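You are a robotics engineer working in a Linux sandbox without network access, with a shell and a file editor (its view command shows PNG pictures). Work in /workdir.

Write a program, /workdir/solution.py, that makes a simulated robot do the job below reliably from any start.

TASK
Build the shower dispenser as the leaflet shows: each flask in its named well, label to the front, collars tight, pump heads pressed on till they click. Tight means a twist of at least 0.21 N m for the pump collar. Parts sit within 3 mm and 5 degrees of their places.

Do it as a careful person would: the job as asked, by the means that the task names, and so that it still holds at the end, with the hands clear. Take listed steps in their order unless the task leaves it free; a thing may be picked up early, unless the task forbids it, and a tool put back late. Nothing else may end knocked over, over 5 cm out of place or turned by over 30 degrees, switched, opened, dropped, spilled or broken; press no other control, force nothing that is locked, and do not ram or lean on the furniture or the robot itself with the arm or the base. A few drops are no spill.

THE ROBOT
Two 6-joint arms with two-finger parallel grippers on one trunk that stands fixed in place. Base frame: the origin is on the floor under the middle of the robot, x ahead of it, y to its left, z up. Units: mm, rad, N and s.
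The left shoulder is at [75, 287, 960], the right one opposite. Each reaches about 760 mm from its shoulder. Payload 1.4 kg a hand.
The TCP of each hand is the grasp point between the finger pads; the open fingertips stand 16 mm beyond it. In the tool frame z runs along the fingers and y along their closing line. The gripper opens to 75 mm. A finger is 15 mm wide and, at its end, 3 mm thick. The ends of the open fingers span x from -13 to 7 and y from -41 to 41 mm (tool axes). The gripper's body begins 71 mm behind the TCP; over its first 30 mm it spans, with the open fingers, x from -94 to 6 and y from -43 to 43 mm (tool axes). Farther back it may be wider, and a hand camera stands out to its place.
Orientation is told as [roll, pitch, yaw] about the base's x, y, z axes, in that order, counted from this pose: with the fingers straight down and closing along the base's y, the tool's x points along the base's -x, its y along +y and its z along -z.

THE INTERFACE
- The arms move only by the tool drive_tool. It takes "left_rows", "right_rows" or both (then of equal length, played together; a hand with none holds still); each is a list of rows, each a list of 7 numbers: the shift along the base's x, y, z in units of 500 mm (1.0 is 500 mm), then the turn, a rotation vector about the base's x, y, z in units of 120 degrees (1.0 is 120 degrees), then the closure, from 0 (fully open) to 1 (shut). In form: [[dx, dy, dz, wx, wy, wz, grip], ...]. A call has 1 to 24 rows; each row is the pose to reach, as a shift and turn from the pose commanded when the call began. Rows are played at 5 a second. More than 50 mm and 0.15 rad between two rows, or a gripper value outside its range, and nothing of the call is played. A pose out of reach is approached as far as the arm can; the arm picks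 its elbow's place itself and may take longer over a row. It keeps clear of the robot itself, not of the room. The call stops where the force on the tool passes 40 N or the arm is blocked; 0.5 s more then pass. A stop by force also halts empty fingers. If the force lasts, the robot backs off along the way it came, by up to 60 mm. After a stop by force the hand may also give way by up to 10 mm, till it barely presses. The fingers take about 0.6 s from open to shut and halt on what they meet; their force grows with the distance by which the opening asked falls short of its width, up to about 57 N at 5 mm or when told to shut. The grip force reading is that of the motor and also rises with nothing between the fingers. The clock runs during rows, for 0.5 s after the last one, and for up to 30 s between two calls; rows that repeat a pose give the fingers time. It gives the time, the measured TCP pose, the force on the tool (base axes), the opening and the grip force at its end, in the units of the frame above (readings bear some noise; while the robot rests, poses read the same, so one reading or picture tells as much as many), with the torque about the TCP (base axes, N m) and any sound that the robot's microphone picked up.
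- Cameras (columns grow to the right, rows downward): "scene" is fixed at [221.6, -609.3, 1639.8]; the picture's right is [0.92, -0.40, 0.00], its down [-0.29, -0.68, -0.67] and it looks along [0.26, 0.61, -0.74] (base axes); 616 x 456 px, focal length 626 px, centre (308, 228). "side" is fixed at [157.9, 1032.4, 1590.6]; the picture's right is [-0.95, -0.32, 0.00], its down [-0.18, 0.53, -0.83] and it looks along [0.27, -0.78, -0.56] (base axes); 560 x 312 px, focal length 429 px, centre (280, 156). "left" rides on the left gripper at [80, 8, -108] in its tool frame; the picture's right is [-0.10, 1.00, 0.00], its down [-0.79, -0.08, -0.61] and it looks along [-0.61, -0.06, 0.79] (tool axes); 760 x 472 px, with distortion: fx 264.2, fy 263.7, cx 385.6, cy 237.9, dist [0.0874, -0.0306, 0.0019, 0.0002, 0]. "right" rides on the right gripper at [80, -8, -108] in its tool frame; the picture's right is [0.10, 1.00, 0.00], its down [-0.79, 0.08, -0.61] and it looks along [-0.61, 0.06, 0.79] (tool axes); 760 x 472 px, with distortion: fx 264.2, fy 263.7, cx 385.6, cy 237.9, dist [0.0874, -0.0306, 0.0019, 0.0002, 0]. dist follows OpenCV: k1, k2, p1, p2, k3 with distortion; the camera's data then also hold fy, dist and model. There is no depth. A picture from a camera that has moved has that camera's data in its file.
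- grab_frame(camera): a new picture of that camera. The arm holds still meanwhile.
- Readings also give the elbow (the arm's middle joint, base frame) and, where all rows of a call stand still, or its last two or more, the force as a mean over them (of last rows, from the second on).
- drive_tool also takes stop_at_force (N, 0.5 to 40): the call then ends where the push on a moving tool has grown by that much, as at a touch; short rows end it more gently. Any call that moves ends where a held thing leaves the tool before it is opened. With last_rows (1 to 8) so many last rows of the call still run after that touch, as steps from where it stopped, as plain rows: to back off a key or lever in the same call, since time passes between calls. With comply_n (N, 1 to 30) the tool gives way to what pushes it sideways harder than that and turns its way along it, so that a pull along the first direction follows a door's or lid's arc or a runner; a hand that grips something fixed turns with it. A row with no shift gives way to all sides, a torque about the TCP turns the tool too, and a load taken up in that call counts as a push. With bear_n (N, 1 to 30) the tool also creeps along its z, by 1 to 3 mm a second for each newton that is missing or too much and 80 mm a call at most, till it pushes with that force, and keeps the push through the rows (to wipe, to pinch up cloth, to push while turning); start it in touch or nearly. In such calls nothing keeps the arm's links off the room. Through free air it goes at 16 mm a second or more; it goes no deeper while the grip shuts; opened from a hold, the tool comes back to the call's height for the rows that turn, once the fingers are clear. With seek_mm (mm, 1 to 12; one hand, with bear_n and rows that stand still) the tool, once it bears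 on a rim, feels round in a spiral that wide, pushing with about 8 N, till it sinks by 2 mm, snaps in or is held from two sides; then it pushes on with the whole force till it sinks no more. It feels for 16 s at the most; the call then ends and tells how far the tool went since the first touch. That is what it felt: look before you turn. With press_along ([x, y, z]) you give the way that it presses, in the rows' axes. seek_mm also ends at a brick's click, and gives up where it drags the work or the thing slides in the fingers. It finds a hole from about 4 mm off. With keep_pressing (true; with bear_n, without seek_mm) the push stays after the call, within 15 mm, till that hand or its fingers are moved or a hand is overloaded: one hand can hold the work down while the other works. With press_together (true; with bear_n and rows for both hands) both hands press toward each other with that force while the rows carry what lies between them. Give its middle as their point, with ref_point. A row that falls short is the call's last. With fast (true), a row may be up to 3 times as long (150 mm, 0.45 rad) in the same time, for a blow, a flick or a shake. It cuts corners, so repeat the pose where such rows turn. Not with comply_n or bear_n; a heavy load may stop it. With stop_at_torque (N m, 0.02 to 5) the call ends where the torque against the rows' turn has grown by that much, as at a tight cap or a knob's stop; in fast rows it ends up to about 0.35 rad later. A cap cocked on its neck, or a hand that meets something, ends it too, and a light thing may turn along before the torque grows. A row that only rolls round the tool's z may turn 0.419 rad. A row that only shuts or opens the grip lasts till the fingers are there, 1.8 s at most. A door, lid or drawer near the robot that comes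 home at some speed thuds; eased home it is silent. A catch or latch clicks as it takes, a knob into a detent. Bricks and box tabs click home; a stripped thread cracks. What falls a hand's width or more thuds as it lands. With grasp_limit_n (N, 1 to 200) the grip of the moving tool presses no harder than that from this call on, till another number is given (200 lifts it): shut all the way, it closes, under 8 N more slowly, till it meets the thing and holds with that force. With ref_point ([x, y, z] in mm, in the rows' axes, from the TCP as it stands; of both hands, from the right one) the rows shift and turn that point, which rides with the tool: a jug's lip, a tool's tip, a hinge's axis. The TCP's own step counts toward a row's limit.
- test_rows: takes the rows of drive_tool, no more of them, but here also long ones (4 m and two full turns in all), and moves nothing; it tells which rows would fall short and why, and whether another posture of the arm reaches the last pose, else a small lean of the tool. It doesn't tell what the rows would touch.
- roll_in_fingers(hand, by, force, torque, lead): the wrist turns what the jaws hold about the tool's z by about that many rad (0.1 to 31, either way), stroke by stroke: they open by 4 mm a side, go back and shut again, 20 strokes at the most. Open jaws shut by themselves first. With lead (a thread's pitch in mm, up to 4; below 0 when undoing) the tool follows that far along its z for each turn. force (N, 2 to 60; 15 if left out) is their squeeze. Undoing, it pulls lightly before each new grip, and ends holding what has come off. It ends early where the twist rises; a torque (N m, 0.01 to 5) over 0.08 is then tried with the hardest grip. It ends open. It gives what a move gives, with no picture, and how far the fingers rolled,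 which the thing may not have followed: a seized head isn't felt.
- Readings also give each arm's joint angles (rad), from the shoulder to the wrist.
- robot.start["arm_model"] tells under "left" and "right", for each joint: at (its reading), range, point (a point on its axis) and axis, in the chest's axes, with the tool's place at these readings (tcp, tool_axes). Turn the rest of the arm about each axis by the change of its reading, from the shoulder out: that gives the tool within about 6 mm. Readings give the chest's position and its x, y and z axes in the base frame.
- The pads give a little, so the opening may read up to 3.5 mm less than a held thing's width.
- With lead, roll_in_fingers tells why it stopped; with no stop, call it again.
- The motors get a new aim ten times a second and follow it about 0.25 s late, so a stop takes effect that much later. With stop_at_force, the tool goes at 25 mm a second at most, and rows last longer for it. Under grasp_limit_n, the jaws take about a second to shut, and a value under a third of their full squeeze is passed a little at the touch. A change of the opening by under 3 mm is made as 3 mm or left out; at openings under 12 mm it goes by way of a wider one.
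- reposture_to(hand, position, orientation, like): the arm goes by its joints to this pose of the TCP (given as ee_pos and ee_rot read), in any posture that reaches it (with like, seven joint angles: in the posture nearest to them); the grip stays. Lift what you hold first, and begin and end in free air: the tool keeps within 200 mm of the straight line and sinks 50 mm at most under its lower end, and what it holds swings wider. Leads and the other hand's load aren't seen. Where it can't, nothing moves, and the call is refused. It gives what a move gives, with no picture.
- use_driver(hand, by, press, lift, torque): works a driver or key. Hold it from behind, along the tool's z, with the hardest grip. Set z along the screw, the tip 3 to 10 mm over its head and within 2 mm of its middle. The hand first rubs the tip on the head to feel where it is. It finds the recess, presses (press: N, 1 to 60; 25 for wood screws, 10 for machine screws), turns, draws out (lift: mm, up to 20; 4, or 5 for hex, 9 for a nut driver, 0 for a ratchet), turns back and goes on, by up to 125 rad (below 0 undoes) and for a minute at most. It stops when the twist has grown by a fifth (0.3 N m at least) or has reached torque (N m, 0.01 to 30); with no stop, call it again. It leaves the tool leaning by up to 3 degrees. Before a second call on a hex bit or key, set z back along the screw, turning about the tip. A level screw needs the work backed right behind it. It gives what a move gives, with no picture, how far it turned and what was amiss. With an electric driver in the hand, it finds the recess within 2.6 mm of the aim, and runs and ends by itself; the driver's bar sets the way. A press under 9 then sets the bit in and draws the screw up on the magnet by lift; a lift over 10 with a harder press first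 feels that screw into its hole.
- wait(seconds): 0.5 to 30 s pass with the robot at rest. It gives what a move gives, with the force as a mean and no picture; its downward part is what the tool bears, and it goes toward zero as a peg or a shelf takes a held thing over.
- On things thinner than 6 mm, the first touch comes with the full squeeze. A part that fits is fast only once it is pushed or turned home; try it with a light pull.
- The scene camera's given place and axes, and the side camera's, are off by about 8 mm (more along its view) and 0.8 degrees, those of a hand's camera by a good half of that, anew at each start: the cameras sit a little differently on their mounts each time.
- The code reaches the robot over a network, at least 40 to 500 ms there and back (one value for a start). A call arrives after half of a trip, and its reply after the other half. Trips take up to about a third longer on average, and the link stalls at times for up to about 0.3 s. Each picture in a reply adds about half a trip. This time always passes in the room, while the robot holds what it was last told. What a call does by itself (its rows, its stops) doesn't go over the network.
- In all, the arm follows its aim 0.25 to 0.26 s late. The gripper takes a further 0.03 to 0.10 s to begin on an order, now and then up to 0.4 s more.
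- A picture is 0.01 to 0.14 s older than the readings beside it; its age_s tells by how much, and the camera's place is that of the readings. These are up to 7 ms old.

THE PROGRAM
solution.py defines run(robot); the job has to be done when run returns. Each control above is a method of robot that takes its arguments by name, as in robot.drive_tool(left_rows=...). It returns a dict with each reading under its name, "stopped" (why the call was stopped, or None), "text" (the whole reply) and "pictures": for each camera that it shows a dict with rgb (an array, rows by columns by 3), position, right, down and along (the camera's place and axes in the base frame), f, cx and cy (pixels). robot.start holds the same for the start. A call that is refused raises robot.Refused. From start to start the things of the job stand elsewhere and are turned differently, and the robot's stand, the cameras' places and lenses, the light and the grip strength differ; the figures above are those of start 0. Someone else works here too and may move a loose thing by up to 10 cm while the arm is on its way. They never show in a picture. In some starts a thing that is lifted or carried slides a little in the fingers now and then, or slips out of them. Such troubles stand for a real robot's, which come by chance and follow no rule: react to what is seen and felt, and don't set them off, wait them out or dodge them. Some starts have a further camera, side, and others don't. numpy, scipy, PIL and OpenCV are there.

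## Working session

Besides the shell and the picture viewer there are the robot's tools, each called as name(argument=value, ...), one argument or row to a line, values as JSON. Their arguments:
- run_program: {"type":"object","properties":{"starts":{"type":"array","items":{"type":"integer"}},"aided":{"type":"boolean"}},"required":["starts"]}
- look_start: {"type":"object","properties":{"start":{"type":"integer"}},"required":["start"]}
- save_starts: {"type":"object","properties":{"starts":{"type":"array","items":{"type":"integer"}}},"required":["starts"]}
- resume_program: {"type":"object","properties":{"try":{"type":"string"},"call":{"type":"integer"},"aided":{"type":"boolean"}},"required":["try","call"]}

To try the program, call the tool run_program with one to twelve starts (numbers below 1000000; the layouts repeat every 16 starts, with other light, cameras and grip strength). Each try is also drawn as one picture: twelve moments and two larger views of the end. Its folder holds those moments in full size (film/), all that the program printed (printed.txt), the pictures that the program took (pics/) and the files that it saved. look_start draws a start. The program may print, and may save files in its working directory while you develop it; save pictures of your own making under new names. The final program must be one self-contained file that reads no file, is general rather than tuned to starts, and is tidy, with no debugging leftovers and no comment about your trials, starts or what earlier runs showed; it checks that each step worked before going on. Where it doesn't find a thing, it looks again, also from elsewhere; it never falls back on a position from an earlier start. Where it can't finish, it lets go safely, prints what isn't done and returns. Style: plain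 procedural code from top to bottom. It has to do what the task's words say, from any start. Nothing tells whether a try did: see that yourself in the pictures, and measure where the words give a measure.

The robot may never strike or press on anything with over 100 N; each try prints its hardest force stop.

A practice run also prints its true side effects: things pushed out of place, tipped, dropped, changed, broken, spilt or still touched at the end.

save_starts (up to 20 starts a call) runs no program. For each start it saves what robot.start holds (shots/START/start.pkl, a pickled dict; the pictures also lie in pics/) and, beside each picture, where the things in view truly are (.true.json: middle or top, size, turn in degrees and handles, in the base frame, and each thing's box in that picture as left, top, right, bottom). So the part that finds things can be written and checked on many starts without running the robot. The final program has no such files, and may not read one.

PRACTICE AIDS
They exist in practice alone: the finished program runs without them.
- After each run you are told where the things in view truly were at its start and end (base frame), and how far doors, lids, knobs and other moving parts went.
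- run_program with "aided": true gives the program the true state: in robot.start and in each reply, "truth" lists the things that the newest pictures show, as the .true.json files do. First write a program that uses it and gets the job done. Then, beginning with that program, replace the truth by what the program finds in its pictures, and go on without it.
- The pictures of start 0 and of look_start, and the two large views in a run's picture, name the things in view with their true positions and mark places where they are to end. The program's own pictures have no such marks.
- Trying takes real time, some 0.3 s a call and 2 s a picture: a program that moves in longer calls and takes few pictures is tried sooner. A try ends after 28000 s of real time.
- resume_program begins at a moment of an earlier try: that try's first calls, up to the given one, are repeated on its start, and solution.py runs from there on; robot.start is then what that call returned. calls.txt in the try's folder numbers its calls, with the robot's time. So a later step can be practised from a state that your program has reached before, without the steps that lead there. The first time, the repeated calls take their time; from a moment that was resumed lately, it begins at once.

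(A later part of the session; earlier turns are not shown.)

```bash
cd /workdir; ls -la . dev dev/src runs; cat dev/build.py dev/lib.py dev/mont.py
```

```text
.:
total 40
drwxr-xr-x  8 agent agent 4096 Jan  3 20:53 .
drwxr-xr-x 22 root  root  4096 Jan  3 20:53 ..
drwxr-xr-x  3 agent agent 4096 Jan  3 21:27 dev
drwxr-xr-x  2 agent agent 4096 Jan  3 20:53 pics
drwxr-xr-x  6 agent agent 4096 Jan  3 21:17 runs
drwxr-xr-x 18 agent agent 4096 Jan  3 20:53 shots
-rw-r--r--  1 agent agent 3265 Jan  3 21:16 solution.py
drwxr-xr-x  3 agent agent 4096 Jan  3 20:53 start0
drwxr-xr-x  2 agent agent 4096 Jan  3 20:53 v

dev:
total 84
drwxr-xr-x 3 agent agent 4096 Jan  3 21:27 .
drwxr-xr-x 8 agent agent 4096 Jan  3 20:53 ..
-rw-r--r-- 1 agent agent 1846 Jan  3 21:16 base0.py
-rw-r--r-- 1 agent agent  472 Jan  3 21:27 build.py
-rw-r--r-- 1 agent agent 1243 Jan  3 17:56 e1.py
-rw-r--r-- 1 agent agent 1419 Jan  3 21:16 e2.py
-rw-r--r-- 1 agent agent 2290 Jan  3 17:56 kin.py
-rw-r--r-- 1 agent agent  979 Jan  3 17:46 kin0.py
-rw-r--r-- 1 agent agent  722 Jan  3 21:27 lib.py
-rw-r--r-- 1 agent agent  519 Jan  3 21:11 mont.py
drwxr-xr-x 2 agent agent 4096 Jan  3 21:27 src
-rw-r--r-- 1 agent agent  683 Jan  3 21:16 t1.py
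-rw-r--r-- 1 agent agent  591 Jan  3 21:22 t2.py
-rw-r--r-- 1 agent agent 1773 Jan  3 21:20 t3.py
-rw-r--r-- 1 agent agent 1918 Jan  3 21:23 t4.py
-rw-r--r-- 1 agent agent 2932 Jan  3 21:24 t5.py
-rw-r--r-- 1 agent agent 1175 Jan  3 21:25 t6.py
-rw-r--r-- 1 agent agent  619 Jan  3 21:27 t7.py
-rw-r--r-- 1 agent agent 1747 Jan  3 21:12 vis0.py
-rw-r--r-- 1 agent agent 8188 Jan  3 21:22 vis1.py

dev/src:
total 44
drwxr-xr-x 2 agent agent  4096 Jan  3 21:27 .
drwxr-xr-x 3 agent agent  4096 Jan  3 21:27 ..
-rw-r--r-- 1 agent agent  7796 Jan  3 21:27 10_shapes.py
-rw-r--r-- 1 agent agent  3433 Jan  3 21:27 15_dev.py
-rw-r--r-- 1 agent agent  6134 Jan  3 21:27 20_arm.py
-rw-r--r-- 1 agent agent 15897 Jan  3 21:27 30_see.py

runs:
total 24
drwxr-xr-x 6 agent agent 4096 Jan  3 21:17 .
drwxr-xr-x 8 agent agent 4096 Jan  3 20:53 ..
drwxr-xr-x 3 agent agent 4096 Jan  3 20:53 002_start2
drwxr-xr-x 2 agent agent 4096 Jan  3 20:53 003_start0
drwxr-xr-x 4 agent agent 4096 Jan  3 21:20 004_start1
drwxr-xr-x 4 agent agent 4096 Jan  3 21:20 004_start6
import glob,sys,os
def build(final=False,extra=None):
    out=''
    for f in sorted(glob.glob('/workdir/dev/src/*.py')):
        if final and 'dev' in os.path.basename(f): continue
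        out+=''.join(l for l in open(f) if not(final and l.rstrip().endswith('#DEV')))
    if extra: out+='\n'+open(extra).read()
    return out
if __name__=='__main__':
    a=sys.argv[1:]
    open('/workdir/solution.py','w').write(build(a==['final'],a[0] if a and a!=['final'] else None))
import build,sys
from mont import mont
open('/tmp/built.py','w').write(build.build())
exec(compile(build.build(),'/tmp/built.py','exec'))
DEV['log']=sys.stdout
class Fake: pass
def init(start):
    r=Fake(); r.start=start
    S.clear(); S.update(robot=r,reading=start,parts=[],held={'left':None,'right':None},random=np.random.default_rng(0))
    start_calibration()
def overlay(view,uv,s=1,box=None):
    im=view['rgb'] if isinstance(view,dict) else view
    x0,y0,x1,y1=box or(0,0,im.shape[1],im.shape[0])
    o=cv2.resize(im[y0:y1,x0:x1],None,fx=s,fy=s,interpolation=cv2.INTER_CUBIC)
    for u in uv-[x0,y0]: cv2.circle(o,(int(((u[0]+.5)*s-.5)*16),int(((u[1]+.5)*s-.5)*16)),18,(255,0,255),-1,cv2.LINE_AA,4)
    return o
import cv2,numpy as np
def mont(ims,path,cols=2,scale=1):
    ims=[cv2.resize(i,None,fx=scale,fy=scale,interpolation=cv2.INTER_CUBIC if scale>1 else cv2.INTER_AREA) if scale!=1 else i for i in ims]
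    H=max(i.shape[0] for i in ims);W=max(i.shape[1] for i in ims)
    rows=(len(ims)+cols-1)//cols
    o=np.zeros((rows*H,cols*W,3),np.uint8)
    for k,i in enumerate(ims):
        if i.ndim==2: i=np.dstack([i]*3)
        o[k//cols*H:k//cols*H+i.shape[0],k%cols*W:k%cols*W+i.shape[1]]=i
    cv2.imwrite(path,o[:,:,::-1])
```

```bash
cd /workdir/dev; cat src/10_shapes.py src/15_dev.py src/20_arm.py
```

```text
"""Builds the shower dispenser in the leaflet's order: flasks, pump stems, collars, pump heads.

The parts and the kit board are found by fitting their outlines to the edges in the pictures.
Each picture of the board also corrects a model of the arms' and cameras' errors, so that poses
can be given in the board's frame: origin in the middle of its top, x to the back, y to the left.
The wells lie beyond the reach of an upright hand, so the hands work leaning forward.
Lengths are in mm, angles in degrees unless noted, and poses are 4 x 4 matrices.
"""
import itertools

import cv2
import numpy as np
from scipy import ndimage
from scipy.spatial import ConvexHull
from scipy.spatial.transform import Rotation

inv = np.linalg.inv
norm = np.linalg.norm
UP = np.array([0.0, 0.0, 1.0])
HANDS = {"left": 1, "right": -1}
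OTHER = {"left": "right", "right": "left"}

# What the program knows at the moment: the robot, its last readings, the calibration, the parts.
S = {}


# ---------------------------------------------------------------- poses

def unit(v):
    return v / np.maximum(norm(v, axis=-1, keepdims=True), 1e-9)


def wrap(angle):
    return (angle + 180) % 360 - 180


def turn(vector):
    """Rotation matrix of a rotation vector."""
    return cv2.Rodrigues(np.radians(np.array(vector, float)))[0]


def turn_vector(R):
    return np.degrees(Rotation.from_matrix(R).as_rotvec())


def frame(R, position):
    T = np.eye(4)
    T[:3, :3], T[:3, 3] = R, position
    return T


def at(x, y, z=0.0, yaw=0.0):
    return frame(turn([0, 0, yaw]), [x, y, z])


def from_six(x):
    """Pose from a shift and a rotation vector."""
    return frame(turn(x[3:]), x[:3])


def to_six(T):
    return np.r_[T[:3, 3], turn_vector(T[:3, :3])]


def about(point, vector):
    """The motion that turns by a rotation vector about a point."""
    R = turn(vector)
    return frame(R, point - R @ point)


def apply(T, points):
    return np.asarray(points, float) @ T[:3, :3].T + T[:3, 3]


def raised(T, height):
    return at(0, 0, height) @ T


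def yaw_of(T):
    return np.degrees(np.arctan2(-T[0, 1], T[1, 1]))


def tilt_of(T):
    return np.degrees(np.arccos(np.clip(T[2, 2], -1, 1)))


def apart(A, B):
    """Distance and angle between two poses."""
    return norm(A[:3, 3] - B[:3, 3]), norm(turn_vector(A[:3, :3] @ B[:3, :3].T))


def between(A, B, step=35.0, angle=7.0):
    """Evenly spaced poses on the straight way from A to B, without A."""
    shift, rotation = B[:3, 3] - A[:3, 3], turn_vector(B[:3, :3] @ A[:3, :3].T)
    count = int(max(norm(shift) / step, norm(rotation) / angle)) + 1
    return [frame(turn(rotation * k / count) @ A[:3, :3], A[:3, 3] + shift * k / count)
            for k in range(1, count + 1)]


def hand_pose(position, heading, lean):
    """Tool pose with level jaws whose fingers lean from straight down toward the heading."""
    return frame(turn([0, 0, heading]) @ turn([0, 180 - lean, 0]), position)


# ---------------------------------------------------------------- shapes
# A shape is a list of convex pieces and a list of lines drawn on them. A part's origin is the
# middle of its foot, and its front (label, spout) faces its -x.

def piece(points):
    """A convex solid: its planes, its edges and the two faces at each edge."""
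    points = np.array(points, float)
    hull = ConvexHull(points)
    pairs = [(i, j, np.delete(hull.simplices[i], k))
             for i, row in enumerate(hull.neighbors) for k, j in enumerate(row) if i < j]
    return {"planes": np.unique(hull.equations.round(4), axis=0),
            "edges": np.array([points[ends] for _, _, ends in pairs]),
            "faces": np.array([hull.equations[[i, j]] for i, j, _ in pairs]),
            "points": points}


def block(centre, half):
    return piece(np.array(centre) + np.array(list(itertools.product((-1, 1), repeat=3))) * half)


def ring(radius, z, square=0.0):
    """A level circle; with square, a square with rounded corners."""
    angles = np.radians(np.arange(7.5, 360, 15))
    way = np.stack([np.cos(angles), np.sin(angles), 0 * angles], 1)
    return way * radius * 1.004 + np.sign(way) * square + z * UP


def lathe(*sections):
    return piece(np.vstack([ring(*section) for section in sections]))


def rectangle(centre, u, v):
    return np.array(centre) + np.array([[-1, -1], [1, -1], [1, 1], [-1, 1]]) @ np.array([u, v], float)


def drawn(corners, facing, inside):
    """A closed line on a face; inside is 1 where that is the brighter side, -1 darker, 0 unknown."""
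    return {"edges": np.stack([corners, np.roll(corners, -1, 0)], 1), "middle": corners.mean(0),
            "facing": np.array(facing, float), "inside": inside}


BOARD_HEIGHT = 752.0
BOARD_HALF = np.array([110.0, 360.0])
TABLE_Z = -12.0
WELL_X, WELL_FLOOR, HOLDER_TOP = -40.0, 4.0, 40.0
WELL_Y = {"shampoo": 80.0, "conditioner": 0.0, "shower gel": -80.0}
RACK_HOLES = [(-76.0, -190.0, 2.0), (-8.0, -190.0, 2.0), (60.0, -190.0, 2.0)]
FLASK_TOP, STEM_FLANGE, STEM_TOP = 118.0, 96.0, 128.0
FRONT = (-1, 0, 0)

SHAPES = {
    "kit": {
        "pieces": [block((-42, 0, 20), (38, 122, 20)), block((-7.5, -190, 20), (83.6, 15, 20))],
        "lines": [drawn(rectangle((0, 0, 0), (106.7, 0, 0), (0, 356.7, 0)), UP, -1)] + [
            line for y in WELL_Y.values() for line in (
                drawn(rectangle((-80.65, y, 22.1), (0, 33.3, 0), (0, 0, 8.4)), FRONT, 1),
                drawn(rectangle((-73.35, y, 40.6), (4.8, 0, 0), (0, 25.2, 0)), UP, 1),
                drawn(rectangle((WELL_X, y, HOLDER_TOP), (25.5, 0, 0), (0, 25.5, 0)), UP, -1))],
        "inside": 0, "spacing": 6.0},
    "flask": {
        "pieces": [lathe((3, 0, 19.5), (5, 2.5, 19.5), (5, 94, 19.5), (4.5, 99, 17), (12, 101.5)),
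                   lathe((12.2, 100), (12.2, FLASK_TOP))],
        "lines": [drawn(ring(8.7, FLASK_TOP), UP, -1)],
        "inside": 0, "spacing": 3.5, "width": 49.0},
    "stem": {
        "pieces": [lathe((2.75, 0), (2.75, 67)), lathe((2.75, 66), (7.5, 74), (7.5, STEM_FLANGE)),
                   lathe((12, STEM_FLANGE), (12, 98)), lathe((6.3, 98), (6.3, 114)),
                   lathe((3.8, 114), (3.8, STEM_TOP))],
        "lines": [], "inside": 0, "spacing": 2.5, "width": 12.6},
    "collar": {
        "pieces": [lathe((16.5, 0), (16.5, 22))],
        "lines": [drawn(ring(6.7, 22), UP, -1), drawn(ring(16.4, 22), UP, 0)],
        "inside": 0, "spacing": 2.0, "width": 33.0},
    "head": {
        "pieces": [lathe((8.7, 0), (8.7, 16)), lathe((14, 16), (14, 26.5), (12, 29)),
                   piece(apply(frame(turn([0, -90, 0]), [0, 0, 22.5]), np.vstack([ring(4, 10), ring(3.6, 35)]))),
                   piece(np.vstack([ring(3.4, 15), ring(3.6, 23)]) - [33.5, 0, 0])],
        "lines": [], "inside": -1, "spacing": 2.0, "width": 28.0},
}

# One finger in the tool frame, y counted from its pad: sections as (z, far x, thickness), and the
# lines of its outline in the hand's own camera as (from, to, side on which the background lies).
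FINGER_NEAR_X = 7.4
FINGER_SECTIONS = np.array([(16, -2, 2.4), (-13, -28, 7.3), (-49, -66, 22), (-71, -94, 22)])
FINGER_OUTLINE = [((7.4, 2.8, 11.8), (7.35, 6.75, -10.0), 1), ((7.47, 8.7, -17.2), (7.73, 18.15, -40.4), 1),
                  ((-8.0, 0.02, 8.7), (-16.4, 0.13, -0.15), -1), ((-19.8, 0.32, -3.9), (-47.4, 2.2, -34.5), -1)]
FINGER_PIECES = {side: [piece([(x, side * y, z) for z, far, thick in FINGER_SECTIONS[k:k + 2]
                               for x in (far - 1, FINGER_NEAR_X + 1) for y in (-0.3, thick + 1)])
                        for k in range(3)] for side in (1, -1)}
PALM_PIECES = [block((-44, 0, -81), (51, 46, 21)), block((-44, 0, -175), (36, 36, 75))]
CAMERA_PIECE = block((0, 0, -16), (14, 14, 14))
GROUND_PIECES = [block((0, 0, -20), (*BOARD_HALF, 20)), block((200, 0, TABLE_Z - 50), (480, 900, 50))]
import pickle, time, os, copy
np.set_printoptions(precision=2, suppress=True, linewidth=200)
DEV = {"n": 0, "calls": 0, "truth": None, "log": None, "t0": time.time(), "fits": []}
def log(*a):
    if DEV["log"] is None: DEV["log"] = open(DEV.get("path", "log.txt"), "w")
    print(f'[{DEV["calls"]}|{time.time()-DEV["t0"]:.0f}s]', *[round(float(x), 2) if isinstance(x, (float, np.floating)) else x for x in a], file=DEV["log"], flush=True)
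def note(what, *a):
    if what == "cal":
        view, widen, x, match = a
        log("  cal", view["camera"], "pic", view.get("n"), widen, x, match)
    if what == "fit":
        kind, T, x, match, views, ignore = a
        T2 = T @ from_six(x)
        DEV["fits"].append([(v.get("n"), kind, marks_in_picture(v, T2, seen_marks(kind, T2, v, ignore))[0].astype(np.float32)) for v in views])
        log("  fit#%d" % (len(DEV["fits"]) - 1), kind, [v.get("n") for v in views], "dx", x, "->", to_six(T2), match)
def true_parts(word):
    """true poses in the estimated board frame"""
    out = []
    for t in DEV["truth"] or []:
        if word in t["name"]:
            B = DEV.get("B", board_pose(S["errors"]))
            out.append((apply(inv(B), t["centre"]).round(1).tolist(), round(float(wrap(t["yaw"] + 90 - yaw_of(B))), 1), t["tilt"]))
    return out
class Spy:
    def __init__(self, robot):
        self.robot, self.start, self.Refused = robot, robot.start, robot.Refused
        os.makedirs("p", exist_ok=True); self.rec = []; self.keep("start", {}, robot.start)
    def keep(self, name, kw, r):
        if r.get("truth"): DEV["truth"] = r["truth"]
        for c, p in r.get("pictures", {}).items():
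            p["n"] = DEV["n"]; DEV["n"] += 1
            cv2.imwrite("p/%03d.webp" % p["n"], p["rgb"][:, :, ::-1], [cv2.IMWRITE_WEBP_QUALITY, 101])
        self.rec.append((name, kw, {**r, "pictures": {c: {k: v for k, v in p.items() if k != "rgb"} for c, p in r.get("pictures", {}).items()}}))
    def __getattr__(self, name):
        def call(**kw):
            r = getattr(self.robot, name)(**kw); DEV["calls"] += 1; self.keep(name, kw, r)
            if name in ("drive_tool", "wait"):
                extra = [l for l in r["text"].split("\n") if not l.startswith(("clock", "left_", "right_", "chest")) and "joints allow" not in l or "mean" in l]
                for h in HANDS:
                    if h + "_rows" in kw:
                        rows = np.array(kw[h + "_rows"]); T = true_pose(h, frame(Rotation.from_euler("xyz", r[h + "_ee_rot"]).as_matrix() @ np.diag([-1.0, 1.0, -1.0]), r[h + "_ee_pos"]), S["errors"])
                        log("   ", h[0], len(rows), rows[-1, :3] * 500, {k: v for k, v in kw.items() if "rows" not in k} or "", "at", T[:3, 3], "az %.1f ln %.1f" % (yaw_of(T), 180 - tilt_of(T)), "F", r[h + "_wrist_force"], "T", r[h + "_ft_torque"], "w", r[h + "_width"], r[h + "_grasp_force"], r["stopped"] or "", extra or "")
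            return r
        return call
    def save(self):
        pickle.dump(self.rec, open("rec.pkl", "wb")); pickle.dump(DEV["fits"], open("fits.pkl", "wb"))
def checkpoint(name):
    log("CHECKPOINT", name, "call", DEV["calls"])
    if isinstance(S["robot"], Spy):
        pickle.dump(({k: v for k, v in S.items() if k != "robot"}, DEV["calls"]), open("cp_%d.pkl" % DEV["calls"], "wb")); S["robot"].save()
def restore(robot, path):
    state, DEV["calls"] = pickle.load(open(path, "rb")); S.update(state); S["robot"] = robot


# ---------------------------------------------------------------- the arms and their errors

UPPER_ARM, FOREARM, WRIST_LINK = 264.0, 252.2, 74.0
WRIST_IN_TOOL = np.array([-44.0, 0.0, -166.3])
LINK_MASSES = np.array([1.5, 1.0, 0.45, 0.4, 0.75])
FLASK_MASS = 0.1


def posture(hand, tool):
    """Joint points and axes for a tool pose in the base frame, and the room left to the arm's limits."""
    foot = S["feet"][hand]
    wrist, fingers = apply(tool, WRIST_IN_TOOL), tool[:3, 2]
    out = unit((wrist - foot) * [1, 1, 0])
    across = np.array([-out[1], out[0], 0.0])
    pitch = np.arctan2(fingers @ out, -fingers[2])
    shoulder = foot + 20 * out
    knuckle = wrist - WRIST_LINK * (out * np.sin(pitch) - UP * np.cos(pitch))
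    span = norm(knuckle - shoulder)
    bend = np.arccos(np.clip((span ** 2 - UPPER_ARM ** 2 - FOREARM ** 2) / (2 * UPPER_ARM * FOREARM), -1, 1))
    lift = (np.arctan2((knuckle - shoulder) @ out, knuckle[2] - shoulder[2])
            - np.arctan2(FOREARM * np.sin(bend), UPPER_ARM + FOREARM * np.cos(bend)))
    elbow = shoulder + UPPER_ARM * (out * np.sin(lift) + UP * np.cos(lift))
    swing_axis = out * np.cos(pitch) + UP * np.sin(pitch)
    wrist_pitch = np.pi - pitch - lift - bend - 0.24
    roll = np.arctan2(swing_axis @ tool[:3, 1], -swing_axis @ tool[:3, 0])
    angles = min(1.535 - abs(wrist_pitch), 2.059 - abs(roll), 1.3 - abs(np.arcsin(fingers @ across)), 2.7 - bend)
    points = np.array([foot, shoulder, elbow, knuckle, wrist, wrist + 35 * fingers])
    axes = np.array([UP, across, across, across, swing_axis, fingers])
    return points, axes, min(UPPER_ARM + FOREARM - span, 200 * angles)


def read_pose(hand):
    """The tool's pose as the motors tell it, in the base frame."""
    R = Rotation.from_euler("xyz", S["reading"][hand + "_ee_rot"]).as_matrix()
    return frame(R @ np.diag([-1.0, 1.0, -1.0]), S["reading"][hand + "_ee_pos"])


def given_pose(picture):
    axes = np.array([picture["right"], picture["down"], picture["along"]]).T
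    return frame(Rotation.from_matrix(axes).as_matrix(), picture["position"])


REST_SPREAD = np.array([0.8, 0.8, 0.8, 0.2, 0.2, 0.2])


def start_calibration():
    """Sets up the unknowns: the board's pose, the cameras' mounts, the joints' offsets and sag."""
    start = S["robot"].start
    S["feet"] = {hand: np.array([*start["arm_model"][hand]["point"][0][:2], start["chest position"][2]])
                 for hand in HANDS}
    unknowns = {"board": ([0, 0, BOARD_HEIGHT, 0], [20, 20, 2, 2])}
    S["mounts"] = {}
    for camera, picture in start["pictures"].items():
        if camera in HANDS:
            S["mounts"][camera] = inv(read_pose(camera)) @ given_pose(picture)
            unknowns["mount", camera] = ([0] * 6, [4.5] * 3 + [0.4] * 3)
            unknowns["offset", camera] = ([0] * 6, [1.2, 1.2, 2, 2, 2, 2])
            unknowns["sag", camera] = ([0, 0.07, 0.3, 0.8, 0.8, 0], [0, 0.04, 0.12, 0.3, 0.4, 0])
            unknowns["rest", camera] = ([0] * 6, REST_SPREAD)
        else:
            S["mounts"][camera] = given_pose(picture)
            unknowns["mount", camera] = ([0] * 6, [8, 8, 14] + [0.8] * 3)
    ends = np.cumsum([len(mean) for mean, _ in unknowns.values()])
    S["slots"] = {key: slice(end - len(unknowns[key][0]), end) for key, end in zip(unknowns, ends)}
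    S["errors"] = np.concatenate([mean for mean, _ in unknowns.values()]).astype(float)
    S["doubt"] = np.diag(np.concatenate([spread for _, spread in unknowns.values()]) ** 2)
    S["first doubt"] = np.zeros_like(S["doubt"])
    for key, slot in S["slots"].items():
        if key[0] == "rest":
            S["first doubt"][slot, slot] = 25 * S["doubt"][slot, slot]
    S["looked from"] = {hand: read_pose(hand) for hand in HANDS}


def board_pose(errors):
    return at(*errors[S["slots"]["board"]])


def true_pose(hand, tool, errors):
    """Where the tool is on the board when the motors read this pose."""
    points, axes, _ = posture(hand, tool)
    held = S["held"][hand]
    masses = np.r_[LINK_MASSES, FLASK_MASS if held and held["kind"] == "flask" else 0]
    centres = np.vstack([(points[1:-1] + points[2:]) / 2, points[-1] + 35 * axes[-1], tool[:3, 3]])
    offset, sag = errors[S["slots"]["offset", hand]], errors[S["slots"]["sag", hand]]
    T = tool @ from_six(errors[S["slots"]["rest", hand]])
    for j in range(5, -1, -1):
        lever = masses[max(j - 1, 0):] @ (centres[max(j - 1, 0):] - points[j])
        torque = 9.81e-3 * (lever[0] * axes[j, 1] - lever[1] * axes[j, 0])
        T = about(points[j], axes[j] * (offset[j] + sag[j] * torque)) @ T
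    return inv(board_pose(errors)) @ T


def tool_pose(hand):
    return true_pose(hand, read_pose(hand), S["errors"])


def pose_to_read(hand, T, rounds=3):
    """The reading at which the tool is at pose T on the board."""
    tool = board_pose(S["errors"]) @ T
    for _ in range(rounds):
        tool = tool @ inv(true_pose(hand, tool, S["errors"])) @ T
    return tool


def mount_pose(camera, errors):
    return S["mounts"][camera] @ from_six(errors[S["slots"]["mount", camera]])


def camera_pose(camera, errors):
    carrier = true_pose(camera, read_pose(camera), errors) if camera in HANDS else inv(board_pose(errors))
    return carrier @ mount_pose(camera, errors)


def opening(hand):
    return S["reading"][hand + "_width"]


def pose_of(part):
    """A part's pose on the board; that of a held part is kept in the tool's frame."""
    for hand in HANDS:
        if S["held"][hand] is part:
            return tool_pose(hand) @ part["pose"]
    return part["pose"]


def set_pose(part, T):
    for hand in HANDS:
        if S["held"][hand] is part:
            T = inv(tool_pose(hand)) @ T
    part["pose"] = T


def placed(pieces, T):
    """The planes of convex pieces that stand at pose T."""
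    back = inv(T)
    return [one["planes"] @ back for one in pieces]


def hand_solids(hand):
    T = tool_pose(hand)
    solids = placed(PALM_PIECES, T) + placed([CAMERA_PIECE], T @ mount_pose(hand, S["errors"]))
    for side, pieces in FINGER_PIECES.items():
        solids += placed(pieces, T @ at(0, side * opening(hand) / 2))
    return solids
```

```bash
cd /workdir/dev; cat src/30_see.py; cat t7.py; cat base0.py
```

```text
# ---------------------------------------------------------------- fitting shapes to pictures
# A view is a picture with its camera's pose and the hands' solids at that moment. A mark is a
# point on an edge of a shape: rows of (point, next point along the edge, next point across it
# toward the brighter side, 1 if that side is known).

def project(view, points):
    X = (points - view["pose"][:3, 3]) @ view["pose"][:3, :3]
    depth = np.maximum(X[..., 2], 1.0)
    x, y = X[..., 0] / depth, X[..., 1] / depth
    k1, k2, p1, p2, k3 = view.get("dist", np.zeros(5))
    r = np.minimum(x * x + y * y, 3.0)
    gain = 1 + r * (k1 + r * (k2 + r * k3))
    u = view["f"] * (x * gain + 2 * p1 * x * y + p2 * (r + 2 * x * x)) + view["cx"] - 0.5
    v = view.get("fy", view["f"]) * (y * gain + p1 * (r + 2 * y * y) + 2 * p2 * x * y) + view["cy"] - 0.5
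    return np.stack([u, v], -1)


def sample(view, pixels):
    """Colours at a two-dimensional array of pixel places."""
    pixels = pixels.astype(np.float32)
    return cv2.remap(view["image"], pixels[..., 0], pixels[..., 1], cv2.INTER_LINEAR,
                     borderMode=cv2.BORDER_REPLICATE)


def crossed(points, eye, solids, behind=False):
    """Which lines of sight meet a solid in front of their point (with behind: or beyond it)."""
    hit = np.zeros(len(points), bool)
    for planes in solids:
        here, there = points @ planes[:, :3].T + planes[:, 3], planes[:, :3] @ eye + planes[:, 3]
        if not behind and ((here > 0).all(0) & (there > 0)).any():
            continue
        slope = np.where(abs(there - here) < 1e-9, 1e-9, there - here)
        enter = np.where(slope < 0, -here / slope, -9.0 if behind else 0.0).max(1, initial=-9.0 if behind else 0.0)
        hit |= enter < np.where(slope > 0, -here / slope, 1.0).min(1, initial=1.0)
    return hit


def in_sight(view, points, ignore=()):
    """Which points lie in the picture and are hidden by no hand, no part and nothing of the kit."""
    eye, pixels = view["pose"][:3, 3], project(view, points)
    inside = ((pixels > 3) & (pixels < np.array(view["image"].shape[1::-1]) - 4)).all(1)
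    inside &= (points - eye) @ view["pose"][:3, 2] > 25
    solids = view["hands"] + placed(SHAPES["kit"]["pieces"], np.eye(4))
    for part in S["parts"]:
        if not any(part is other for other in ignore):
            solids += placed(SHAPES[part["kind"]]["pieces"], pose_of(part))
    inside[inside] = ~crossed(points[inside] + 1.5 * unit(eye - points[inside]), eye, solids)
    return inside


def marks_along(edges, middle, eye, spacing, inside):
    way = edges[:, 1] - edges[:, 0]
    ray = unit(edges.mean(1) - eye)
    lengths = norm(way - ray * (way * ray).sum(1, keepdims=True), axis=1)
    ends = np.cumsum(lengths)
    steps = np.arange(spacing / 2, lengths.sum(), spacing)
    k = np.searchsorted(ends, steps)
    points = edges[k, 1] - way[k] * ((ends[k] - steps) / lengths[k])[:, None]
    across = 0.5 * unit(middle - points) * (inside or -1)
    return np.column_stack([points, points + 0.5 * unit(way[k]), points + across, np.full(len(k), abs(inside))])


def moved_marks(T, marks):
    return np.column_stack([apply(T, marks[:, :9].reshape(-1, 3)).reshape(-1, 9), marks[:, 9]])


def shape_marks(kind, T, view):
    """Marks, in the shape's own frame, on the outline and the lines that it shows at pose T."""
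    shape, eye = SHAPES[kind], apply(inv(T), view["pose"][:3, 3])
    found = []
    for one in shape["pieces"]:
        lit = one["faces"] @ np.r_[eye, 1] > 0
        middle = one["points"].mean(0)
        marks = marks_along(one["edges"][lit[:, 0] != lit[:, 1]], middle, eye, shape["spacing"], shape["inside"])
        outward = unit(np.cross(marks[:, 3:6] - marks[:, :3], marks[:, :3] - eye))
        outward *= np.sign(((marks[:, :3] - middle) * outward).sum(1, keepdims=True))
        others = [other["planes"] for other in shape["pieces"] if other is not one]
        found.append(marks[~crossed(marks[:, :3] + 0.7 * outward, eye, others, behind=True)])
    for line in shape["lines"]:
        if unit(eye - line["middle"]) @ line["facing"] > 0.2:
            found.append(marks_along(line["edges"], line["middle"], eye, shape["spacing"], line["inside"]))
    return np.vstack(found)


def seen_marks(kind, T, view, ignore=()):
    marks = shape_marks(kind, T, view)
    return marks[in_sight(view, apply(T, marks[:, :3]), ignore)]


def marks_in_picture(view, T, marks):
    """Pixel places of marks and the edges' normals there."""
    pixels = project(view, apply(T, marks[:, :9].reshape(-1, 3, 3)))
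    normals = unit(pixels[:, 1] - pixels[:, 0])[:, ::-1] * [-1, 1]
    flip = ((pixels[:, 2] - pixels[:, 0]) * normals).sum(1) < 0
    return pixels[:, 0], np.where(flip[:, None], -normals, normals)


def edge_maps(view, spread):
    """How much edge lies within spread pixels, for 16 signed and 8 unsigned directions."""
    if spread not in view["maps"]:
        image = cv2.GaussianBlur(view["image"], (0, 0), 0.8)
        gx, gy = cv2.Sobel(image, -1, 1, 0) / 8, cv2.Sobel(image, -1, 0, 1) / 8
        channel = (gx * gx + gy * gy).argmax(2)[..., None]
        gx, gy = (np.take_along_axis(g, channel, 2)[..., 0] for g in (gx, gy))
        size = np.hypot(gx, gy) + 1e-6
        strength = size ** 2 / (size ** 2 + (2 + 0.03 * image.max(2)) ** 2)
        maps = []
        for angle in np.arange(16, dtype=np.float32) * np.pi / 8:
            one = strength * cv2.pow(np.maximum(gx * np.cos(angle) + gy * np.sin(angle), 0) / size, 12)
            maps.append(cv2.dilate(one, np.ones((spread + 1, spread + 1)))[::spread // 2, ::spread // 2])
        maps += [np.maximum(maps[k], maps[k + 8]) for k in range(8)]
        maps = [cv2.GaussianBlur(one, (0, 0), 1.0) - 0.6 * cv2.blur(one, (13, 13)) for one in maps]
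        view["maps"][spread] = np.pad(np.array(maps, np.float16), ((0, 0), (1, 1), (1, 1)))
    return view["maps"][spread]


def edge_score(view, pixels, normals, signed, spread):
    """Sum of the edge under each set of marks; pixels has one row of places for each set."""
    maps = edge_maps(view, spread)
    way = np.round(np.arctan2(normals[:, 1], normals[:, 0]) * 8 / np.pi).astype(int) % 16
    cells = (pixels / (spread // 2) + 1.5).astype(int)
    return maps[np.where(signed > 0, way, 16 + way % 8), np.clip(cells[..., 1], 0, maps.shape[1] - 1),
                np.clip(cells[..., 0], 0, maps.shape[2] - 1)].sum(-1, dtype=np.float32)


def edges_across(view, pixels, normals, signed):
    """Places and strengths of the picture's edges on a short line across each mark."""
    steps = np.arange(-7, 7.1, 0.5)
    line = pixels[:, None] + steps[:, None] * normals[:, None]
    along = normals[:, None, ::-1] * [-1, 1]
    colours = sum(sample(view, line + k * along) for k in (-1.5, -0.5, 0.5, 1.5)) / 4
    slope = 2 * ndimage.gaussian_filter1d(colours, 1.2, axis=1, order=1)
    size = np.sqrt((slope ** 2).mean(2)) * ((signed[:, None] == 0) | (slope @ [2, 1, 0] > 0))
    strength = size ** 2 / (size ** 2 + (1.5 + 0.015 * colours.max(2).mean(1, keepdims=True)) ** 2)
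    strength *= np.sqrt(size / (ndimage.maximum_filter1d(size, 11, axis=1) + 1e-6))
    before, here, after = size[:, 2:-4], size[:, 3:-3], size[:, 4:-2]
    places = steps[3:-3] + 0.25 * np.clip((before - after) / np.minimum(before - 2 * here + after, -1e-6), -1, 1)
    return places, strength[:, 3:-3] * ((here >= before) & (here > after))


def pixel_rates(view, T, marks):
    """How the marks move in the picture as the shape shifts and turns in its own frame."""
    pixels = [project(view, apply(T @ from_six(0.01 * x), marks[:, :3])) for x in np.eye(7, 6, -1)]
    return np.stack(pixels[1:], -1) * 100 - pixels[0][..., None] * 100


def guesses(sights, T, doubt):
    """Searches the range of doubt for deviations from pose T at which the marks lie on edges."""
    values, vectors = np.linalg.eigh(doubt)
    root = vectors * np.sqrt(np.maximum(values, 0))
    thinned = []
    for view, marks in sights:
        marks = marks[::len(marks) // 200 + 1]
        thinned.append((view, *marks_in_picture(view, T, marks), marks[:, 9], pixel_rates(view, T, marks) @ root))
    across = np.vstack([np.einsum("ni,nik->nk", normals, rates) for _, _, normals, _, rates in thinned])
    values, ways = np.linalg.eigh(across.T @ across / len(across))
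    reach = np.sqrt(np.maximum(values, 1e-9))

    def score(trials, spread):
        total = sum(edge_score(view, pixels + np.tensordot(trials, rates, (-1, -1)), normals, signed, spread)
                    for view, pixels, normals, signed, rates in thinned)
        return total / len(across) - 0.002 * (trials ** 2).sum(-1)

    best = 1.2 * S["random"].normal(size=(3000 if reach.max() > 5 else 600, 6))
    for spread in [size for size in (8, 4) if size < 1.5 * reach.max()] + [2]:
        best = best[np.argsort(-score(best, spread))[:5 * spread]]
        for shrink in (1.0, 1.4, 1.8, 2.2):
            sizes = np.minimum(0.5, 0.5 * spread / reach / shrink)
            trials = best[:, None] + (S["random"].normal(size=(len(best), 25, 6)) * sizes) @ ways.T
            trials[:, 0] = best
            best = trials[np.arange(len(best)), score(trials, spread).argmax(1)]
    return best[np.argsort(-score(best, 2))[:3]] @ root.T


def snap_to_edges(sights, T, x, doubt, slacks):
    """Refines the deviation x from pose T. Gives it, its certainty, and how well each mark fits."""
    prior = inv(doubt)
    for slack in slacks:
        pose, rates, places, strengths = T @ from_six(x), [], [], []
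        for view, marks in sights:
            pixels, normals = marks_in_picture(view, pose, marks)
            rates.append(np.einsum("ni,nik->nk", normals, pixel_rates(view, pose, marks)))
            found = edges_across(view, pixels, normals, marks[:, 9])
            places.append(found[0])
            strengths.append(found[1])
        rates, places, strengths = np.vstack(rates), np.vstack(places), np.vstack(strengths)
        step, rows = np.zeros(6), np.arange(len(rates))
        for _ in range(4):
            weights = strengths / (1 + ((places - (rates @ step)[:, None]) / slack) ** 2) ** 2
            nearest = weights.argmax(1)
            weights = weights[rows, nearest]
            certainty = (rates.T * weights) @ rates + prior
            step = np.linalg.solve(certainty, (rates.T * weights) @ places[rows, nearest] - prior @ x)
        x = to_six(from_six(x) @ from_six(step))
    return x, certainty, weights


def fit(marks_at, T, views, doubt):
    """Fits a shape that is expected at pose T to the views; marks_at(pose, view) gives its marks.

    Gives the deviation in the shape's frame, the doubt left and the share of marks that lie on edges.
    """
    def sights_at(pose):
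        return [(view, marks) for view in views for marks in [marks_at(pose, view)] if len(marks) >= 12]

    sights = sights_at(T)
    if not sights:
        return np.zeros(6), doubt, 0.0
    results = [snap_to_edges(sights, T, x, doubt, (2.0, 1.3, 0.9)) for x in [np.zeros(6), *guesses(sights, T, doubt)]]
    x = max(results, key=lambda result: result[2].sum() - 0.3 * result[0] @ inv(doubt) @ result[0])[0]
    x, certainty, weights = snap_to_edges(sights_at(T @ from_six(x)) or sights, T, x, doubt, (1.3, 0.9, 0.7))
    return x, inv(certainty), weights.sum() / (len(weights) + 10)


def fit_part(kind, T, views, spread, ignore=()):
    """The pose near T at which a part fits the views best, and how well it fits."""
    x, _, match = fit(lambda pose, view: seen_marks(kind, pose, view, ignore), T, views, np.diag(np.square(spread)))
    note("fit", kind, T, x, match, views, ignore)  #DEV
    return T @ from_six(x), match


def calibrate(view, pose_for, marks_at, least):
    """Corrects the calibration from a fixed shape in the view; pose_for(errors) is the camera's pose."""
    for widen in (0.0, 0.0, 1.0, 0.0):
        pose = view["pose"] = pose_for(S["errors"])
        rates = np.array([to_six(pose @ inv(pose_for(S["errors"] + 1e-3 * step))) * 1e3
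                          for step in np.eye(len(S["errors"]))]).T
        prior = S["doubt"] + widen * S["first doubt"]
        doubt = rates @ prior @ rates.T
        x, left, match = fit(marks_at, np.eye(4), [view], doubt)
        note("cal", view, widen, to_six(inv(pose) @ inv(from_six(x)) @ pose), match)  #DEV
        if match < least:
            continue
        gain = prior @ rates.T @ inv(doubt)
        S["errors"], S["doubt"] = S["errors"] + gain @ x, prior
        if norm(x[3:]) < 1.0:
            S["doubt"] = prior - gain @ (doubt - left) @ gain.T
            view["pose"] = pose_for(S["errors"])
            return True
    view["pose"] = pose_for(S["errors"])
    return False


def new_view(camera, picture):
    return {**picture, "camera": camera, "image": picture["rgb"].astype(np.float32), "maps": {}, "hands": []}


def find_fingers(view):
    """Finds from the open fingers' outline how a hand's camera sits on its mount."""
    hand, marks = view["camera"], []
    for (a, b, outside), side in itertools.product(FINGER_OUTLINE, (1, -1)):
        points = (np.linspace(a, b, 16) + [0, opening(hand) / 2, 0]) * [1, side, 1]
        marks.append(np.column_stack([points, points + 0.5 * unit(points[-1] - points[0]),
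                                      points + [0, 0.5 * side * outside, 0], np.ones(16)]))
    calibrate(view, lambda errors: mount_pose(hand, errors), lambda *_: np.vstack(marks), 0.5)


def locate(view):
    """Finds the camera's pose from the board, the holder and the rack."""
    camera = view["camera"]
    if camera in HANDS:
        # What the arm's model leaves unexplained fades as the arm moves away from its last picture.
        distance, angle = apart(read_pose(camera), S["looked from"][camera])
        S["looked from"][camera] = read_pose(camera)
        keep, rest = np.exp(-0.03 - distance / 200 - angle / 50), S["slots"]["rest", camera]
        S["errors"][rest] *= keep
        S["doubt"][rest] *= keep
        S["doubt"][:, rest] *= keep
        S["doubt"][rest, rest] += (1 - keep ** 2) * np.diag(REST_SPREAD ** 2)

    def kit_marks(pose, _):
        view["hands"] = hand_solids("left") + hand_solids("right")
        return seen_marks("kit", np.eye(4), view)

    view["located"] = calibrate(view, lambda errors: camera_pose(camera, errors), kit_marks, 0.45)
    view["hands"] = hand_solids("left") + hand_solids("right")
    return view


def look(camera):
    return locate(new_view(camera, S["robot"].grab_frame(camera=camera)["pictures"][camera]))


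def scan(kind, views, poses, reach, step, spread, ignore=()):
    """Slides the shape around each of the poses. Gives (score, pose) of each one's best place, best first."""
    line = np.arange(-reach, reach + 0.1, step)
    shifts = np.array([(x, y, 0) for x in line for y in line])
    results = []
    for T in poses:
        total, count = np.zeros(len(shifts)), 40
        for view in views:
            marks = seen_marks(kind, T, view, ignore)
            if len(marks):
                normals = marks_in_picture(view, T, marks)[1]
                pixels = project(view, apply(T, marks[:, :3]) + shifts[:, None])
                total += edge_score(view, pixels, normals, marks[:, 9], spread)
                count += len(marks)
        results.append((total.max() / count, at(*shifts[total.argmax()]) @ T))
    return sorted(results, key=lambda result: -result[0])


def find_board(view):
    """Searches a view for the board, anywhere on the table in front of the robot."""
    board = S["slots"]["board"]
    S["errors"][board] = [0, 0, BOARD_HEIGHT, 0]
    view["pose"], view["hands"] = camera_pose(view["camera"], S["errors"]), []
    poses = [at(550, y, 0, yaw) for y in (-170, 170) for yaw in np.arange(-30, 31, 2)]
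    T = scan("kit", [view], poses, 170, 10, 8)[0][1]
    S["errors"][board] = [*T[:2, 3], BOARD_HEIGHT, yaw_of(T)]
    return locate(view)["located"]
from lib import *
import json
DEV['log']=open('/tmp/l.txt','w')
for s in range(16):
    d=pickle.load(open(f'/workdir/shots/{s}/start.pkl','rb')); init(d); t=time.time()
    V={c:new_view(c,p) for c,p in d['pictures'].items()}
    ok=find_board(V['scene']); b=[t for t in json.load(open(f'/workdir/shots/{s}/pics/000_scene.true.json'))['things'] if 'board' in t['name']][0]
    tb=np.array([*b['centre'][:2],752,b['yaw']+90]); e0=S['errors'][:4]-tb
    for h in HANDS: find_fingers(V[h])
    oks=[locate(V[c])['located'] for c in('side','left','right')]
    print(s,ok,e0,oks,S['errors'][:4]-tb,round(time.time()-t,1))
import cv2, numpy as np, pickle, time, os
from scipy.spatial.transform import Rotation as Rot
np.set_printoptions(precision=2,suppress=True,linewidth=170)
DOWN=np.diag([-1.,1,-1])
def rv(v): return Rot.from_rotvec(v).as_matrix()
def vr(R): return Rot.from_matrix(R).as_rotvec()
def hand_rot(az,tilt):
    az,tilt=np.radians([az,tilt])
    return rv([0,0,az])@rv([0,-tilt,0])@DOWN
S={'last':None,'grip':{'left':0.,'right':0.},'log':[]}
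def pose(h,r=None):
    r=r or S['last']
    return np.array(r[h+'_ee_pos']),Rot.from_euler('xyz',r[h+'_ee_rot']).as_matrix()@DOWN
def rec(tag,r):
    S['last']={**(S['last'] or {}),**r}
    S['log'].append((tag,{**r,'pictures':{c:{**p,'rgb':cv2.imencode('.png',p['rgb'])[1].tobytes()} for c,p in r.get('pictures',{}).items()}}))
    return r
def save(): pickle.dump(S['log'],open('log.pkl','wb'))
def go(robot,h,p,R,step=40,astep=0.12,hold=0,tag='go',**kw):
    p0,R0=pose(h); d=np.array(p)-p0; w=vr(R@R0.T)
    n=int(max(1,np.ceil(np.linalg.norm(d)/step),np.ceil(np.linalg.norm(w)/astep)))
    n=min(n,24-hold)
    rows=[[*(d*k/n/500),*(w*k/n/np.radians(120)),S['grip'][h]] for k in list(range(1,n+1))+[n]*hold]
    r=rec(tag,robot.drive_tool(**{h+'_rows':[[float(x) for x in row] for row in rows]},**kw))
    p1,R1=pose(h)
    print(tag,h,'t',r['clock'],'err',p1-p,np.degrees(vr(R1@R.T)),'F',r[h+'_wrist_force'],'T',r[h+'_ft_torque'],'w',r[h+'_width'],r['stopped'],list(r.get('pictures',{})))
    return r
def grip(robot,h,g,n=3,**kw):
    S['grip'][h]=g
    r=rec('grip',robot.drive_tool(**{h+'_rows':[[0,0,0,0,0,0,g]]*n},**kw))
    print('grip',h,g,r[h+'_width'],r[h+'_grasp_force'],r['stopped'])
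    return r
def snap(robot,cam,tag='snap'):
    return rec(tag,robot.grab_frame(camera=cam))
def truth(name):
    return sorted([t for t in S['last']['truth'] if t['name']==name],key=lambda t:t['centre'][0])
```

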